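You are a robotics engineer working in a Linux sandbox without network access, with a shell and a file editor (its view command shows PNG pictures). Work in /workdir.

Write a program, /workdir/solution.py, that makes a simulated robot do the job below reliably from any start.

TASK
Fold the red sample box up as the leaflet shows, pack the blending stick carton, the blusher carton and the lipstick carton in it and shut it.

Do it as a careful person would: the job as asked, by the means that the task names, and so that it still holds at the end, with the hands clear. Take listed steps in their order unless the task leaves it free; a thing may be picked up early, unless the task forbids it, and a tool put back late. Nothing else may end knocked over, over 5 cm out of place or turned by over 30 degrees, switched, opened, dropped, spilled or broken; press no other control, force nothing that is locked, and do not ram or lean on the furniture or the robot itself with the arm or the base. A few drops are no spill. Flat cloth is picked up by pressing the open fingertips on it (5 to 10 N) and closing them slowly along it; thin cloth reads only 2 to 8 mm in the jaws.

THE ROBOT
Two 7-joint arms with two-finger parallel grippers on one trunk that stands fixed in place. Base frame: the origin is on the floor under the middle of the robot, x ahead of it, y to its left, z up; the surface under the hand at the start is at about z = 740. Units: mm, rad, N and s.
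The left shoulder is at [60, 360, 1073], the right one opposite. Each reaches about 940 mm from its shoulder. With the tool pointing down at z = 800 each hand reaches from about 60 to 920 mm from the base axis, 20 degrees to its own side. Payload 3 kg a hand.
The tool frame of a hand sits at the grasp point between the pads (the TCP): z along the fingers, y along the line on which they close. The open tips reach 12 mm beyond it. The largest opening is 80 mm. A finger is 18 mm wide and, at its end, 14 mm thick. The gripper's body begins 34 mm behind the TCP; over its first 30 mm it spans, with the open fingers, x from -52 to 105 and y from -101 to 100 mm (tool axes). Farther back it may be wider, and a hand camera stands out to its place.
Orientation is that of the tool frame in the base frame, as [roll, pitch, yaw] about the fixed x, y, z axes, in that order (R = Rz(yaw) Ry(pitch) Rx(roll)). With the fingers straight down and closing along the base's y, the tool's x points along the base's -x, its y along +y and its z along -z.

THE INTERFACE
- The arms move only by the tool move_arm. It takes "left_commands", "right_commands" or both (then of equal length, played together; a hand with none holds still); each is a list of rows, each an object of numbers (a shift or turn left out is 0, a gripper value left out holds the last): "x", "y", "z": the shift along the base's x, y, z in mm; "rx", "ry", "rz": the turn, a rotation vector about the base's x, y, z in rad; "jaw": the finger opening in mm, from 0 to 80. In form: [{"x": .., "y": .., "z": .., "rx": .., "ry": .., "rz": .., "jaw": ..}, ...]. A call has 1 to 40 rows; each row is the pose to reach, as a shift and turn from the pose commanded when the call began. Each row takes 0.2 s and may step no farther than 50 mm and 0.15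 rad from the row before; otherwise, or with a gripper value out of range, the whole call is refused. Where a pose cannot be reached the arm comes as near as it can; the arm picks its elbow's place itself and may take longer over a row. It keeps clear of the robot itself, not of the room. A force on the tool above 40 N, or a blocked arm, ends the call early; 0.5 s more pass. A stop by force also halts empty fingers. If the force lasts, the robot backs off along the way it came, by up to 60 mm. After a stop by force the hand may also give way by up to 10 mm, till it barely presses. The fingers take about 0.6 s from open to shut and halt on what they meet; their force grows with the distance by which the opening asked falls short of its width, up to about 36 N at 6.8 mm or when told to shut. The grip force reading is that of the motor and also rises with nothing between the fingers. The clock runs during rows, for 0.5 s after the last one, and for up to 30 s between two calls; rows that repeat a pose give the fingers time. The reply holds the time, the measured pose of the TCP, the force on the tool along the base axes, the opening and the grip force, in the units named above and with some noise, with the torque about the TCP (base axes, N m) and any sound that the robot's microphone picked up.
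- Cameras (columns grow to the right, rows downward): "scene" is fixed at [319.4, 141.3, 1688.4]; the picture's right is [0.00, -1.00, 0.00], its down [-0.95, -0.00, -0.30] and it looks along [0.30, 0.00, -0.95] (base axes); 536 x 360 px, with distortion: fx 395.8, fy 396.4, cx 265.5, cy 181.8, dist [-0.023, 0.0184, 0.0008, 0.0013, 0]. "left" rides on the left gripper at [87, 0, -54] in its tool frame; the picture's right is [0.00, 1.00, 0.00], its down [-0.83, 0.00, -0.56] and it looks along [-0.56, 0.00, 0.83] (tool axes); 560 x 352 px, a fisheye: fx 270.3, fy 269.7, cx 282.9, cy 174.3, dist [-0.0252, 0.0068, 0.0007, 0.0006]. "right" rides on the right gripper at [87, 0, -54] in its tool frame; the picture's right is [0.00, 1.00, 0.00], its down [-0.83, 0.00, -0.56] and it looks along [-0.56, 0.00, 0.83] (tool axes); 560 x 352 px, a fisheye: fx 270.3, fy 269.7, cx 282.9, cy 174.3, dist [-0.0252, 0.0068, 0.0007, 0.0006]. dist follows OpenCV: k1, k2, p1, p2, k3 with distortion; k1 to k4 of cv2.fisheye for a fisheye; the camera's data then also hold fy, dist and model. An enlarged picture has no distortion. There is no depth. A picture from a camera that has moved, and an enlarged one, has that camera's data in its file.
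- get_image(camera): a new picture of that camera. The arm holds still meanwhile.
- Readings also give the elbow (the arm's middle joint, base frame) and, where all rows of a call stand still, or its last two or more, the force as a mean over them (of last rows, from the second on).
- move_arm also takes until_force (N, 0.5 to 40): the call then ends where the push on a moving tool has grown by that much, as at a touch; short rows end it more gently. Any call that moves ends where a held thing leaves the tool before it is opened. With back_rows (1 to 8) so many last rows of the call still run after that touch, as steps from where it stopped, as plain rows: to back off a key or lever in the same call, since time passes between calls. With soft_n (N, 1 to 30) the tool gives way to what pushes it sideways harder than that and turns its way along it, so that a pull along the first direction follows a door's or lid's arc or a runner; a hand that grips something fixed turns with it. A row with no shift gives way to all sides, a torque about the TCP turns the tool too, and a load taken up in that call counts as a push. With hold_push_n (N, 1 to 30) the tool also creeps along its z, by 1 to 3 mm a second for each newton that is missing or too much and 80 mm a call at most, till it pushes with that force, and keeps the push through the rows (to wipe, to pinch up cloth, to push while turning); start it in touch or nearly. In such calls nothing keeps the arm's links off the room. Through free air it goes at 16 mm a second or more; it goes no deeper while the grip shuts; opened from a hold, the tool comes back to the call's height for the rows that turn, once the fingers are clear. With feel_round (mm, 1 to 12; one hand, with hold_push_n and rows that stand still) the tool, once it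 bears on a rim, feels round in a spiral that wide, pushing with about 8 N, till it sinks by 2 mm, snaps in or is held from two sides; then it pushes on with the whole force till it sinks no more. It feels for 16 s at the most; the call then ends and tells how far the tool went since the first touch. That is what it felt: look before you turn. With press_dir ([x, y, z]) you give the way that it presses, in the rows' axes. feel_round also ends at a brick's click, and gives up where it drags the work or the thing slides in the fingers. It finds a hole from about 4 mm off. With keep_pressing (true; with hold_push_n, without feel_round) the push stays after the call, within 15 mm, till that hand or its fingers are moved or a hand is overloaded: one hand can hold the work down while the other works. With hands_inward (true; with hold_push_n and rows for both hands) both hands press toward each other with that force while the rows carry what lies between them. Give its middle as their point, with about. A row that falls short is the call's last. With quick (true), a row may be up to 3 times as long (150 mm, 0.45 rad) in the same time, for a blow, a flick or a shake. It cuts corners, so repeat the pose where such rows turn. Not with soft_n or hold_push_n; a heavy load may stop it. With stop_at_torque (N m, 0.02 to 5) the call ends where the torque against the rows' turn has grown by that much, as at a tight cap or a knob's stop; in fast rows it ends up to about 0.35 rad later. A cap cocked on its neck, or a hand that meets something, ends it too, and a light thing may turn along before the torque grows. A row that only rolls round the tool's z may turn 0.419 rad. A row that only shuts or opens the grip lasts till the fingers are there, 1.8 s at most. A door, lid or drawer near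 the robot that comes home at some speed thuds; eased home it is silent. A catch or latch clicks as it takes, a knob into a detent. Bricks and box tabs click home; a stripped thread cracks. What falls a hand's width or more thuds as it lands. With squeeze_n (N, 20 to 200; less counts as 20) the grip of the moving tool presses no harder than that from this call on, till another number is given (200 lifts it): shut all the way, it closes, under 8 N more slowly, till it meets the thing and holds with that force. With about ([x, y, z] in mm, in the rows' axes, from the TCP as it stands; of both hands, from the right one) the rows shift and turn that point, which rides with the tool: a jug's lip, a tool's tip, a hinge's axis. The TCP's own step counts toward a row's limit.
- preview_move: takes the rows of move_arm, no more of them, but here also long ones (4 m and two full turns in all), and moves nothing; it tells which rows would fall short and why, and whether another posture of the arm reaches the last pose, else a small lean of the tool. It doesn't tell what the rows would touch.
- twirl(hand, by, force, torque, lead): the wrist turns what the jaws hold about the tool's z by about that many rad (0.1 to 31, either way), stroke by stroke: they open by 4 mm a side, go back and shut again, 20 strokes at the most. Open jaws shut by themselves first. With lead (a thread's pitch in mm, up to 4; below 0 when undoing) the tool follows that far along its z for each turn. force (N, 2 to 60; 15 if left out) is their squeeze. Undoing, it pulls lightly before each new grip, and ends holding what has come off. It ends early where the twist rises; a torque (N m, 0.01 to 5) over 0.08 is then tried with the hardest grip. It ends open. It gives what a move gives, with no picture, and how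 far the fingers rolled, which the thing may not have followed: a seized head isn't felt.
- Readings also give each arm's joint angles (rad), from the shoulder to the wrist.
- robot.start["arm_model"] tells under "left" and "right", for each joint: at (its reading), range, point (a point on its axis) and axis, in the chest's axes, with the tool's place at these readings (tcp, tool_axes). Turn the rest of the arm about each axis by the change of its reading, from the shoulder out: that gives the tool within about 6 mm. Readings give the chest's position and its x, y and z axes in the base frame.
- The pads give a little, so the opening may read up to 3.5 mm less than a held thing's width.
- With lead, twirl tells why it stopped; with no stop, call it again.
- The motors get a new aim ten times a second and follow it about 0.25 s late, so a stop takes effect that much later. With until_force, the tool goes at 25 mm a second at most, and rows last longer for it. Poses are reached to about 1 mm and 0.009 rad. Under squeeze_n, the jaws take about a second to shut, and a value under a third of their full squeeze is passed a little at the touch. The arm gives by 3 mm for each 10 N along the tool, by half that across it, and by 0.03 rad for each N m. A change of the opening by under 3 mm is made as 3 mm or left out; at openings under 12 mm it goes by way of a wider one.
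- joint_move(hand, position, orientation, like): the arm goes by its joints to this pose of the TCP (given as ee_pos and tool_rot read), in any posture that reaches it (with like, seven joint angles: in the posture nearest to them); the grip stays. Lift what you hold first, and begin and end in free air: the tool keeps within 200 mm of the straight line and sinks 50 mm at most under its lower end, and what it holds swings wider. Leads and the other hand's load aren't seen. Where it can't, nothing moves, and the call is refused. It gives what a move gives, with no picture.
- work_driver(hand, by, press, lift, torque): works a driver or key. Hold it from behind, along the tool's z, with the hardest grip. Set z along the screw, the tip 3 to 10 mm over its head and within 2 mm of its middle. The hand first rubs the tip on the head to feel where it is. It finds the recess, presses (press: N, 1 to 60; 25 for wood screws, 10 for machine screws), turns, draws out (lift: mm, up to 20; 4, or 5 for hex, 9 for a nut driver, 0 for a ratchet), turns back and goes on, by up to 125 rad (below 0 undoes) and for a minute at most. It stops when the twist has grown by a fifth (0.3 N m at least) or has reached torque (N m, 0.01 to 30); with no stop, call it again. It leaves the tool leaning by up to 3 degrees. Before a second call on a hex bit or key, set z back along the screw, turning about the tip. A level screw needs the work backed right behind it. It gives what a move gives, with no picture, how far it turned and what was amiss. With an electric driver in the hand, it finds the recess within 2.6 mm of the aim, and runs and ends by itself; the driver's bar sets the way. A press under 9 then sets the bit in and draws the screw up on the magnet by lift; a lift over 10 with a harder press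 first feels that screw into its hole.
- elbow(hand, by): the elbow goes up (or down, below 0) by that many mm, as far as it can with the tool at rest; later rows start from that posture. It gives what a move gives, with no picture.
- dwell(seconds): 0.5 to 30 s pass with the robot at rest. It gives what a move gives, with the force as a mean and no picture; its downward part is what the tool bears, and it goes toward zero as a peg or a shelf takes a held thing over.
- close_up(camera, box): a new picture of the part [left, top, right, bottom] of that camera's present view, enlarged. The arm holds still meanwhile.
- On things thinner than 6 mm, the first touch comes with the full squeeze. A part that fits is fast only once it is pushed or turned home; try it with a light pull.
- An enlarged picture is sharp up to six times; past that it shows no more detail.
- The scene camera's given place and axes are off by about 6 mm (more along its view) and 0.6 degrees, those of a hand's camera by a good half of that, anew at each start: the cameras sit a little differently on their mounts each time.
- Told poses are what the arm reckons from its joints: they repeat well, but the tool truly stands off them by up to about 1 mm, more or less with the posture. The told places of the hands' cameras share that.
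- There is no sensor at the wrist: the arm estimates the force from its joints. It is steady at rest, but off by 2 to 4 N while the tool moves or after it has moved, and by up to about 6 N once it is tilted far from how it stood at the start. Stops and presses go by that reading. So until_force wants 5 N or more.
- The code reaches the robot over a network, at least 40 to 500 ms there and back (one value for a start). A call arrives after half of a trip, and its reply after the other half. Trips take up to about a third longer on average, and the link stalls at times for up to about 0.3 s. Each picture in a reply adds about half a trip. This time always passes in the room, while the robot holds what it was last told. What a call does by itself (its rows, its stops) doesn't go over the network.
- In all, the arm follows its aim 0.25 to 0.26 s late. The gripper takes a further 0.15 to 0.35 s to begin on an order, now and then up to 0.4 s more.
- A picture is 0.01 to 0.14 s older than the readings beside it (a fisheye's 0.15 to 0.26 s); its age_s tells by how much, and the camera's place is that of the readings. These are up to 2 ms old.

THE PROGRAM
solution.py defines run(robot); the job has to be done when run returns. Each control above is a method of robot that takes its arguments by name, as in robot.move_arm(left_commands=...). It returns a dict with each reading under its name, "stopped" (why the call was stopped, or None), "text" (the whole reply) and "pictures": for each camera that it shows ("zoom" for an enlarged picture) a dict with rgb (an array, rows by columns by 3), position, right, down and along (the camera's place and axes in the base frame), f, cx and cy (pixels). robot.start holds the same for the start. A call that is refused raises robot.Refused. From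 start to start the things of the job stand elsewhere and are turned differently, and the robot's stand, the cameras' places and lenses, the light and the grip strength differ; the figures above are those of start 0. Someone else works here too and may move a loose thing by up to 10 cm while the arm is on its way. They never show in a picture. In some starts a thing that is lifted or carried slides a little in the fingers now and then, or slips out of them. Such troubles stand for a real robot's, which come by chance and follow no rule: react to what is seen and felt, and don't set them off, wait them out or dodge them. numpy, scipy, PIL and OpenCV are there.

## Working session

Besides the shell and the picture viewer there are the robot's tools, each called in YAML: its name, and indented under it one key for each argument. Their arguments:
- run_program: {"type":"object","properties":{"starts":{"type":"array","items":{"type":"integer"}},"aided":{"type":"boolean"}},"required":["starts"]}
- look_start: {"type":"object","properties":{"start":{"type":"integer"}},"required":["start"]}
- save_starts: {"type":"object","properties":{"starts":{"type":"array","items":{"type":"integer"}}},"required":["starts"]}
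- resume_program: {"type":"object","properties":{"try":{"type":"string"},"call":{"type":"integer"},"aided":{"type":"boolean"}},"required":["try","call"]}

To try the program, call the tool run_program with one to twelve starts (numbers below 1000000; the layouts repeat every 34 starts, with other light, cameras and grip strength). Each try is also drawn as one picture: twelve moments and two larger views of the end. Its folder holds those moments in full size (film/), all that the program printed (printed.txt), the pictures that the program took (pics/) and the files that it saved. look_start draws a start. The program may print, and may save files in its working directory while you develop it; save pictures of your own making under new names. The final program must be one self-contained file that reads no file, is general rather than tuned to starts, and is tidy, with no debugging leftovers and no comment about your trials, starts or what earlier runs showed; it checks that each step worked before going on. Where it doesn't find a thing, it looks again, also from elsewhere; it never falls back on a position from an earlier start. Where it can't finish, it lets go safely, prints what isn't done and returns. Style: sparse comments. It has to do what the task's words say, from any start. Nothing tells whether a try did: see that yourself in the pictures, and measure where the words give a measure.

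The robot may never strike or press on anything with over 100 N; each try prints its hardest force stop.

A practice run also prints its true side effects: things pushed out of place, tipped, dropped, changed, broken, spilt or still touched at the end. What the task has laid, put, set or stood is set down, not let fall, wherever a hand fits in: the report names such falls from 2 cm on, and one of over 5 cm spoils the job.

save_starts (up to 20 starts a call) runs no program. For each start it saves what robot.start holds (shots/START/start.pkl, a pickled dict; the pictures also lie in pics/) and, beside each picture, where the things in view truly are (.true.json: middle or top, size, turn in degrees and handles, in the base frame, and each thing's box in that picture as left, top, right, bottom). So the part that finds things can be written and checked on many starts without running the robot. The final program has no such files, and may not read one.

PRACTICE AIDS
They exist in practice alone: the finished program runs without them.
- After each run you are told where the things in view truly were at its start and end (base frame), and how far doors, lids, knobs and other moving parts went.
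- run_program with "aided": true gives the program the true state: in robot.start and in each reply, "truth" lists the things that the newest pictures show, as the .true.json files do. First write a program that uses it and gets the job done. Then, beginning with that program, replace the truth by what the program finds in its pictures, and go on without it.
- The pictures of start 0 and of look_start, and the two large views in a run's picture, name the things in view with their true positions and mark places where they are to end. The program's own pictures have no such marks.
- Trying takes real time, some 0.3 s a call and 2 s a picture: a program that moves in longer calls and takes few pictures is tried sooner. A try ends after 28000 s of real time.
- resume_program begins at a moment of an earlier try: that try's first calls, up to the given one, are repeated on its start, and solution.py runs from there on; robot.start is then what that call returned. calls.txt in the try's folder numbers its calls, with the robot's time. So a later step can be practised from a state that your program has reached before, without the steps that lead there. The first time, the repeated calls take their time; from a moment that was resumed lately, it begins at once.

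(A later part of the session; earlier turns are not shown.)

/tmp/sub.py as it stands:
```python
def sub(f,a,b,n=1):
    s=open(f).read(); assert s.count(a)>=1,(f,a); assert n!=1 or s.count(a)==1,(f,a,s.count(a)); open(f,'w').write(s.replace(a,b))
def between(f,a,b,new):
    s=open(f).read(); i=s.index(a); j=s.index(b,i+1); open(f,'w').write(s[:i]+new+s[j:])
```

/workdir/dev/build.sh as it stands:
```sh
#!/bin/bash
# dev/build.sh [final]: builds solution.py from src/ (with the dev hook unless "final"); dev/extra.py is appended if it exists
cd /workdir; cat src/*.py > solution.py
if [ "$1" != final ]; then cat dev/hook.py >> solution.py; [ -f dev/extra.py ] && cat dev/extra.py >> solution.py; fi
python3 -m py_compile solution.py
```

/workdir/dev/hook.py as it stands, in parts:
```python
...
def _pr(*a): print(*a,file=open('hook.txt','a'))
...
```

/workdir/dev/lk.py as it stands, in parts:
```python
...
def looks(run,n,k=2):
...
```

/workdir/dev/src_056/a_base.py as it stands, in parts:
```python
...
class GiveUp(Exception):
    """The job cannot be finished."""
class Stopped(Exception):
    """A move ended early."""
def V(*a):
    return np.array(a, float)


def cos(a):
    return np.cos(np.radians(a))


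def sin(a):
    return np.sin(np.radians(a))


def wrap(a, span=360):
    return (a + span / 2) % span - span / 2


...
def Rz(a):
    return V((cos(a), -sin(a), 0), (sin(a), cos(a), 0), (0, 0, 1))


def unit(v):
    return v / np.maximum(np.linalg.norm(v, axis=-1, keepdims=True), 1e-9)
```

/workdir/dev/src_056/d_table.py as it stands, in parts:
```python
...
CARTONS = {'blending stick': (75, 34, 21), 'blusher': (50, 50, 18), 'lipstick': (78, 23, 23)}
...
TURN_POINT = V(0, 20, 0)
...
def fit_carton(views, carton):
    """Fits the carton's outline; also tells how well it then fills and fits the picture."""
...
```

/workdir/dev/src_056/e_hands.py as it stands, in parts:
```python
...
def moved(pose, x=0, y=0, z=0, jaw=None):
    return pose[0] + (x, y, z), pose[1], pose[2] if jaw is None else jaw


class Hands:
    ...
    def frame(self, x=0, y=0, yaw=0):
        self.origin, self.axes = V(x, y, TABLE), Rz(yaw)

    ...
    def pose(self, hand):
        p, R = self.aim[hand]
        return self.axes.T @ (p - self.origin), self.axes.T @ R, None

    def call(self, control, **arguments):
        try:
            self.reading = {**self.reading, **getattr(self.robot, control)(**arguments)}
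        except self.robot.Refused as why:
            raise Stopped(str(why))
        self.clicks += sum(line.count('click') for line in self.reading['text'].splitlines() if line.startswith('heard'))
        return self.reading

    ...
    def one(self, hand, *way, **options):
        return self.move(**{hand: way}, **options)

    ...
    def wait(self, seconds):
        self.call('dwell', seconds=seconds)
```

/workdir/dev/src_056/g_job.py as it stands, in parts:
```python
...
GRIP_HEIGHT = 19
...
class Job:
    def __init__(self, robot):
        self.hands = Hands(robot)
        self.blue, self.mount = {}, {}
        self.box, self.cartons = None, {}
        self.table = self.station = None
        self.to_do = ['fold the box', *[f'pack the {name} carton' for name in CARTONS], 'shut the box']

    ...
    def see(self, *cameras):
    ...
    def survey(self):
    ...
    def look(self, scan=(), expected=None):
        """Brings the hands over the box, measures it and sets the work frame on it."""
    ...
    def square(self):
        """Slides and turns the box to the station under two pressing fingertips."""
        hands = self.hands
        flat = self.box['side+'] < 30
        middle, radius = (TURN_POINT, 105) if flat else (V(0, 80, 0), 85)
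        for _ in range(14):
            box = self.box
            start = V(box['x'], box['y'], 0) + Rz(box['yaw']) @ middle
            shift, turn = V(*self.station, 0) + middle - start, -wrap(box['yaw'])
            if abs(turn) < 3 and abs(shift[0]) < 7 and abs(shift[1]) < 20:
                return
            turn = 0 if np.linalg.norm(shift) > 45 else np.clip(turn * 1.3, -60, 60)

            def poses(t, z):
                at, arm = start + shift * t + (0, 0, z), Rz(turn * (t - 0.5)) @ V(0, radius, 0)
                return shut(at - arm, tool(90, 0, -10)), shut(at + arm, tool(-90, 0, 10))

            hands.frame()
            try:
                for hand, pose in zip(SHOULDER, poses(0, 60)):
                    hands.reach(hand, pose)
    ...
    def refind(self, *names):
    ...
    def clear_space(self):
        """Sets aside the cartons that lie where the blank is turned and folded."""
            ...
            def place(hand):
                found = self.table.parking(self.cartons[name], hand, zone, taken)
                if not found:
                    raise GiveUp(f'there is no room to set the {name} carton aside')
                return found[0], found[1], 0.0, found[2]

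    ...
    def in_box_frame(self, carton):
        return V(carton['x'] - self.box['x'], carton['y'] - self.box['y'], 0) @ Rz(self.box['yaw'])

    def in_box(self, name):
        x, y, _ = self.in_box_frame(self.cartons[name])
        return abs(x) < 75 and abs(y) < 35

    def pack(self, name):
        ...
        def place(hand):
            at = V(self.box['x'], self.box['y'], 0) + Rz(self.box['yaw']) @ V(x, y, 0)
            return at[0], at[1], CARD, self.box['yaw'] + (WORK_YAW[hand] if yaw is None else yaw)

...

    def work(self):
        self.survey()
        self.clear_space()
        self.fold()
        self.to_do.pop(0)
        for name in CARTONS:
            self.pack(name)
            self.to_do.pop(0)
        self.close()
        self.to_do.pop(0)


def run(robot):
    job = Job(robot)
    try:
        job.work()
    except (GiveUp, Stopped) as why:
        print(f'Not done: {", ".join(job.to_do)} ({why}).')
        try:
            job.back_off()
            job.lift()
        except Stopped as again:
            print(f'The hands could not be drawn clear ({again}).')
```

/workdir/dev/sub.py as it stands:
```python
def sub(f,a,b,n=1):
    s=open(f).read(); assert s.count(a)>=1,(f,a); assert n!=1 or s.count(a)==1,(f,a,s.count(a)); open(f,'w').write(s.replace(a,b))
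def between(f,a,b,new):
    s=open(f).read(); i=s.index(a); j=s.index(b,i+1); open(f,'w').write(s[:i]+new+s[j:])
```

```bash
cd /workdir; cat dev/lk.py; grep -h -A0 -E "put|pack" runs/056_start27/hook.txt runs/056_start54/hook.txt; ls runs/056_start27/pics | tail -12
```

```text
import glob,json,pickle,os,re,time
exec(''.join(open(f).read() for f in sorted(glob.glob('/workdir/src/*.py'))))
from PIL import Image
K={'side+':'rs','side-':'ls','front ear+':'rfe','front ear-':'lfe','back ear+':'rbe','back ear-':'lbe','front wall':'fw','wall top':'wt','inner wall':'iw','back wall':'bw','lid':'l','flap':'lf','wing+':'rlw','wing-':'llw'}
def sh(n): return (''.join(w[0] for w in n[14:].split()) or 'box') if n.startswith('red sample box') else n
def pic(f):
    d=json.load(open(f[:-4]+'.json')); d={k:(np.array(v) if isinstance(v,list) else v) for k,v in d.items()}; d['rgb']=np.array(Image.open(f).convert('RGB')); return d
def states(run): return sorted(int(re.findall(r'state_(\d+)',f)[0]) for f in glob.glob(f'/workdir/runs/{run}/state_*.pkl'))
def state(run,n): return pickle.load(open(f'/workdir/runs/{run}/state_{n}.pkl','rb'))
def looks(run,n,k=2):
    R=[json.loads(l) for l in open(f'/workdir/runs/{run}/log.jsonl')]; G=[r['n'] for r in R if r['control']=='get_image']
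    P=sorted((f for f in glob.glob(f'/workdir/runs/{run}/pics/*.png') if re.match(r'\d+_(left|right|scene)',os.path.basename(f))),key=lambda f:int(os.path.basename(f).split('_')[0]))[-len(G):]
    S=states(run); st=state(run,min([m for m in S if m>=n] or S[-1:])); i=G.index(n); T={}
    for r in R:
        if r['n']<=n and r['truth']: t=r['truth']; T.update({sh(x['name']):x for x in (t['things'] if isinstance(t,dict) else t)})
    vs=[]
    for f in P[i-k+1:i+1]:
        c=f[:-4].split('_')[-1]; vs.append(View(c,pic(f),st['blue'][c],st['mount'][c])); vs[-1].file=f
    prev=[m for m in S if m<n]
    return vs,st,(state(run,prev[-1]) if prev else None),T
def true_box(b,T):
    b=dict(b); b.update({n:T[k]['now'] for n,k in K.items() if k in T}); b.update(x=T['box']['centre'][0],y=T['box']['centre'][1],yaw=T['box']['yaw']); return b
def draw(v,box,col=(0,255,0),im=None,S=2):
    if im is None: im=cv2.resize(v.rgb.astype(np.uint8)[...,::-1].copy(),None,fx=S,fy=S,interpolation=cv2.INTER_CUBIC)
    _,_,px,_,bare=visible_rim(v,box)
    for p,b in zip(px,bare): cv2.circle(im,tuple(np.int32((p+0.5)*S)),1,col if b else (255,255,0),-1)
    return im
34 put blendin True (-105,373,-90) err 1,-2,0 z0
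51 put blusher True (-124,-211,2) err -0,1,1 z0
68 put lipstic True (-6,-220,0) err 2,2,0 z0
--
518 put blendin True (-39,2,-93) err 0,-4,-0 z3
523 pack q0.98 (0,1,-3)
541 put blusher True (-13,11,-3) err -0,2,-1 z3
546 pack q0.98 (0,1,-3)
562 put lipstic True (46,6,87) err -0,6,0 z3
567 pack q0.99 (0,1,-3) wt=74/80
--
35 put blusher True (-7,-289,-1) err 1,1,-1 z0
--
567 put blendin True (-39,0,-89) err 0,-1,1 z3
572 pack q0.99 (7,-1,0)
590 put blusher True (-13,10,0) err 1,-0,0 z3
595 pack q0.99 (7,-2,0) wt=75/82
611 put lipstic True (47,9,90) err 0,7,0 z3
616 pack q0.99 (7,-2,0) wt=75/82
622_left.json
622_left.png
640_right.json
640_right.png
641_left.json
641_left.png
663_right.json
663_right.png
673_right.json
673_right.png
674_left.json
674_left.png
```

```bash
cd /workdir; cat > /tmp/t.py <<'EOF'
exec(open('/workdir/dev/lk.py').read())
ims=[]
for d in sorted(glob.glob('/workdir/runs/05[56]_start*')):
    run=os.path.basename(d)
    L=[l for l in open(d+'/hook.txt') if ' pack ' in l]
    if len(L)<3: continue
    n=int(L[-1].split()[0]); vs,st,_,T=looks(run,n); o=run
    for name,c in st['cartons'].items():
        r,q=fit_carton(vs[:1],c); loc=V(r['x']-st['box']['x'],r['y']-st['box']['y'],0)@Rz(st['box']['yaw'])
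        r2,q2=fit_carton(vs,c)
        o+=f" | {name[:5]} q{q:.2f}/{q2:.2f} ({loc[0]:.0f},{loc[1]:.0f})"
    print(o)
    if len(ims)<4: ims+= [v.rgb.astype(np.uint8) for v in vs]
Image.fromarray(np.vstack([np.hstack(ims[:2]),np.hstack(ims[2:4])])).save('/workdir/pics/m.png')
EOF
python3 /tmp/t.py
```

```text
055_start12 | blend q0.74/0.56 (-56,18) | blush q0.78/0.70 (-13,11) | lipst q0.50/0.42 (49,20)Traceback (most recent call last):
  File "/tmp/t.py", line 5, in <module>
    L=[l for l in open(d+'/hook.txt') if ' pack ' in l]
                  ~~~~^^^^^^^^^^^^^^^
FileNotFoundError: [Errno 2] No such file or directory: '/workdir/runs/055_start14/hook.txt'
```

View /workdir/pics/m.png

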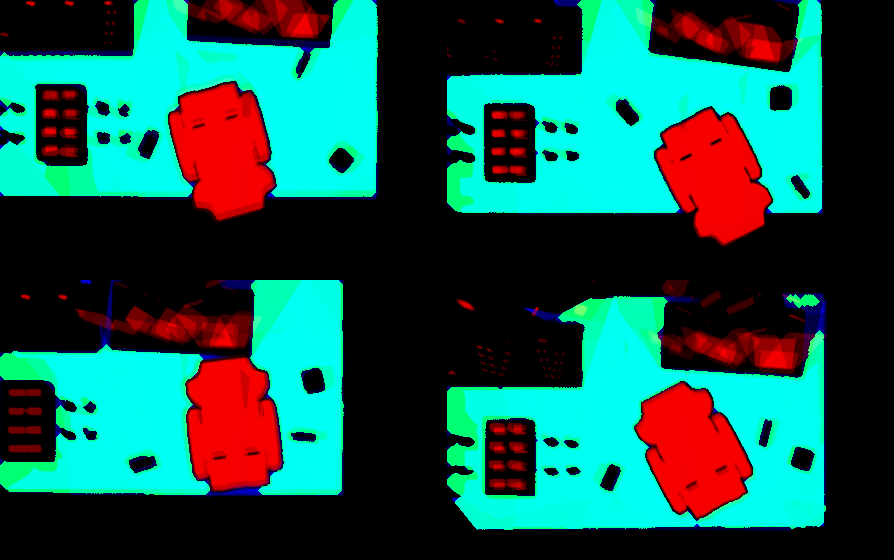

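```bash
cd /workdir; sed -i "s|    L=\[l for l in open|    if not os.path.exists(d+'/hook.txt'): continue\n    L=[l for l in open|" /tmp/t.py; python3 /tmp/t.py
```

```text
055_start12 | blend q0.74/0.56 (-56,18) | blush q0.78/0.70 (-13,11) | lipst q0.50/0.42 (49,20)
055_start15 | blend q0.72/0.53 (-60,18) | blush q0.91/0.73 (-17,12) | lipst q0.55/0.41 (46,21)
055_start17 | blend q0.71/0.49 (-59,19) | blush q0.84/0.64 (-18,12) | lipst q0.52/0.35 (49,21)
055_start18 | blend q0.70/0.52 (-55,20) | blush q0.85/0.70 (-13,11) | lipst q0.53/0.39 (48,22)
055_start19 | blend q0.71/0.57 (-55,17) | blush q0.76/0.69 (-13,12) | lipst q0.53/0.44 (48,20)
055_start21 | blend q0.72/0.55 (-56,16) | blush q0.91/0.80 (-14,11) | lipst q0.50/0.41 (49,22)
055_start22 | blend q0.71/0.50 (-56,19) | blush q0.94/0.71 (-14,11) | lipst q0.51/0.37 (48,22)
055_start26 | blend q0.75/0.51 (-56,18) | blush q0.72/0.57 (-16,14) | lipst q0.53/0.35 (48,22)
056_start27 | blend q0.74/0.49 (-57,18) | blush q0.82/0.60 (-16,12) | lipst q0.53/0.35 (48,22)
056_start28 | blend q0.70/0.48 (-56,18) | blush q0.74/0.59 (-14,11) | lipst q0.48/0.32 (49,22)
056_start29 | blend q0.75/0.59 (-58,18) | blush q0.83/0.76 (-15,12) | lipst q0.56/0.45 (48,20)
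056_start31 | blend q0.74/0.45 (-58,19) | blush q0.73/0.48 (-15,19) | lipst q0.49/0.28 (48,22)
056_start32 | blend q0.74/0.51 (-58,20) | blush q0.77/0.61 (-20,14) | lipst q0.53/0.37 (49,22)
056_start33 | blend q0.72/0.53 (-57,19) | blush q0.71/0.62 (-14,12) | lipst q0.53/0.39 (48,21)
056_start45 | blend q0.72/0.51 (-55,16) | blush q0.93/0.72 (-12,10) | lipst q0.54/0.39 (49,20)
056_start48 | blend q0.66/0.52 (-55,19) | blush q0.89/0.75 (-13,11) | lipst q0.52/0.39 (47,23)
056_start50 | blend q0.71/0.53 (-59,19) | blush q0.92/0.78 (-16,11) | lipst q0.51/0.42 (47,20)
056_start54 | blend q0.69/0.55 (-58,18) | blush q0.92/0.79 (-15,13) | lipst q0.52/0.42 (49,21)
056_start56 | blend q0.71/0.50 (-58,17) | blush q0.89/0.70 (-14,11) | lipst q0.55/0.37 (48,21)
056_start58 | blend q0.71/0.54 (-56,18) | blush q0.90/0.77 (-15,12) | lipst q0.50/0.42 (48,16)
```

View /workdir/pics/m.png

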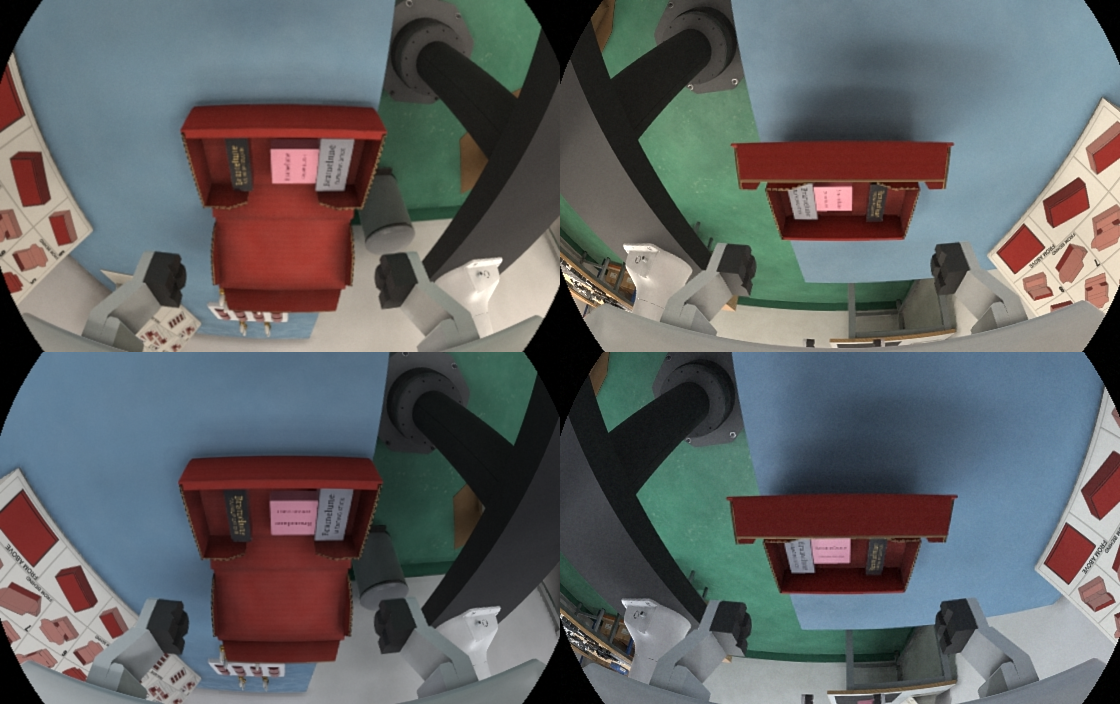

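```bash
cd /workdir; cat > /tmp/e.py <<'EOF'
exec(open('dev/sub.py').read())
g='src/g_job.py'
sub(g,"""        flat = self.box['side+'] < 30
        middle, radius = (TURN_POINT, 105) if flat else (V(0, 80, 0), 85)
        for _ in range(14):
""","""        # A raised front wall is in the right hand's way, and its steps need no exact place.
        slack, behind = (3, 120) if 9 < self.box['front wall'] < 83 else (1, 80)
        middle, radius = (TURN_POINT, 105) if self.box['side+'] < 30 else (V(0, behind, 0), 85)
        for _ in range(16):
""")
sub(g,"""            if abs(turn) < 3 and abs(shift[0]) < 7 and abs(shift[1]) < 20:
                return
            turn = 0 if np.linalg.norm(shift) > 45 else np.clip(turn * 1.3, -60, 60)
""","""            if (abs(V(turn, *shift[:2])) < slack * V(3, 7, 20)).all():
                return
            turn = 0 if np.linalg.norm(shift) > 45 else np.clip(turn * 1.3, -60, 60)
            shift = unit(shift) * min(np.linalg.norm(shift), 80)
""")
between(g,"    def work(self):","def run(robot)",'''    def fill(self):
        missing = list(CARTONS)
        for _ in range(3):
            for name in missing:
                self.pack(name)
            views = self.see('right')
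            missing = [name for name, carton in self.cartons.items() if fit_carton(views, carton)[1] < 0.25]
            if missing:
                self.refind(*missing)
                self.look()
                missing = [name for name in missing if not self.in_box(name)]
            if not missing:
                return
        raise GiveUp('a carton did not stay in the box')

    def work(self):
        self.survey()
        self.clear_space()
        for stage in (self.fold, self.fill, self.close):
            stage()
            self.to_do.pop(0)


''')
sub(g,"""['fold the box', *[f'pack the {name} carton' for name in CARTONS], 'shut the box']""","""['fold the box', 'pack the cartons', 'shut the box']""")
EOF
python3 /tmp/e.py
cat > dev/faults.py <<'EOF'

# ======== injected faults (dev only)
_rng=[None]; _plan={}
_init=Job.__init__
def _i(self,robot):
    _init(self,robot); r=np.random.default_rng(int(robot.start['pictures']['scene']['rgb'].sum())); _rng[0]=r
    _plan.update(drop=list(CARTONS)[r.integers(3)],f=float(r.choice([0.45,0.6,0.7,0.8,0.9,1.0])),park=True,shift=list(CARTONS)[r.integers(3)])
    _pr('PLAN',_plan)
Job.__init__=_i
_lower=Job.lower
def _lo(self,hand,pose,clear,width):
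    name=_inspect.stack(0)[1].frame.f_locals['name']; packing=self.box['back wall']>5; f=None
    if packing and _plan['drop']==name: f=_plan['f']; _plan['drop']=None
    elif not packing and _plan['park']: f=0.5; _plan['park']=False
    if f is not None:
        h=self.hands; h.one(hand,moved(h.pose(hand),z=clear+GRIP_HEIGHT-h.pose(hand)[0][2]),step=15)
        p,R,_=h.pose(hand); q=moved(pose,z=clear+GRIP_HEIGHT-pose[0][2])
        T=Rotation.from_rotvec(Rotation.from_matrix(q[1]@R.T).as_rotvec()*f).as_matrix()
        h.one(hand,(p+(q[0]-p)*f,T@R,0),step=25); h.one(hand,moved(h.pose(hand),jaw=width+6)); h.wait(1)
        t=h.call('get_image',camera=hand).get('truth') or []; t=[x for x in (t['things'] if isinstance(t,dict) else t) if x['name'].startswith(name)]
        _pr('  INJECT drop',_N[0],name[:7],f,f'from {clear:.0f}',[(self.in_box_frame(dict(zip('xy',x['centre']))).round()[:2].tolist(),round(x['centre'][2]-740),round(wrap(x['yaw']-self.box['yaw'],180)),x['tilt']) for x in t])
        raise Stopped('injected')
    return _lower(self,hand,pose,clear,width)
Job.lower=_lo
_pick=Job.pick
def _pk(self,name):
    if _plan['shift']==name:
        _plan['shift']=None; a,d=_rng[0].uniform(0,360),_rng[0].uniform(25,100); c=self.cartons[name]
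        near=c['x']+d*cos(a),c['y']+d*sin(a)
        self.cartons[name]={**c,'x':near[0],'y':near[1],'yaw':c['yaw']+_rng[0].uniform(-30,30)}; _pr('  INJECT shift',_N[0],name[:7],round(d))
    return _pick(self,name)
Job.pick=_pk
EOF
cp dev/faults.py dev/extra.py; dev/build.sh; cat dev/sum.py
```

```text
#!/usr/bin/env python3
# dev/sum.py PREFIX: one line a try: repeated steps, oddities, spontaneous moves of things
import sys,glob,json,re,numpy as np,collections
for d in sorted(glob.glob(f'runs/{sys.argv[1]}_*'),key=lambda d:int(d.split('start')[1])):
    if not glob.glob(d+'/hook.txt'): print(d,'no hook'); continue
    L=open(d+'/hook.txt').read().split('\n'); steps=collections.Counter(l.split()[1] for l in L if re.match(r'\d+ \w+ q',l))
    norm={'side_up':2,'front_ear_in':2,'back_ear_in':2,'wing_in':2,'pack':3}
    odd=[f'{k}x{v}' for k,v in steps.items() if v>norm.get(k,1)]
    odd+=[l.strip()[:70] for l in L if re.search('STOP|REFUSED|FAILED|refind|False|TUCKED|JUMP|CARTON|MOVED|q0.[0-8]',l)][:8]
    odd+=['click@'+l.split()[2].split(':')[0][:5]+str(l.count('click')) for l in L if 'click' in l]
    odd+=[l.strip()[:70] for l in L if l.startswith('  T') and 'click' not in l][:3]
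    print(d[5:],'|',L[-2][:70] if len(L)>1 else '','|',' ; '.join(odd))
```

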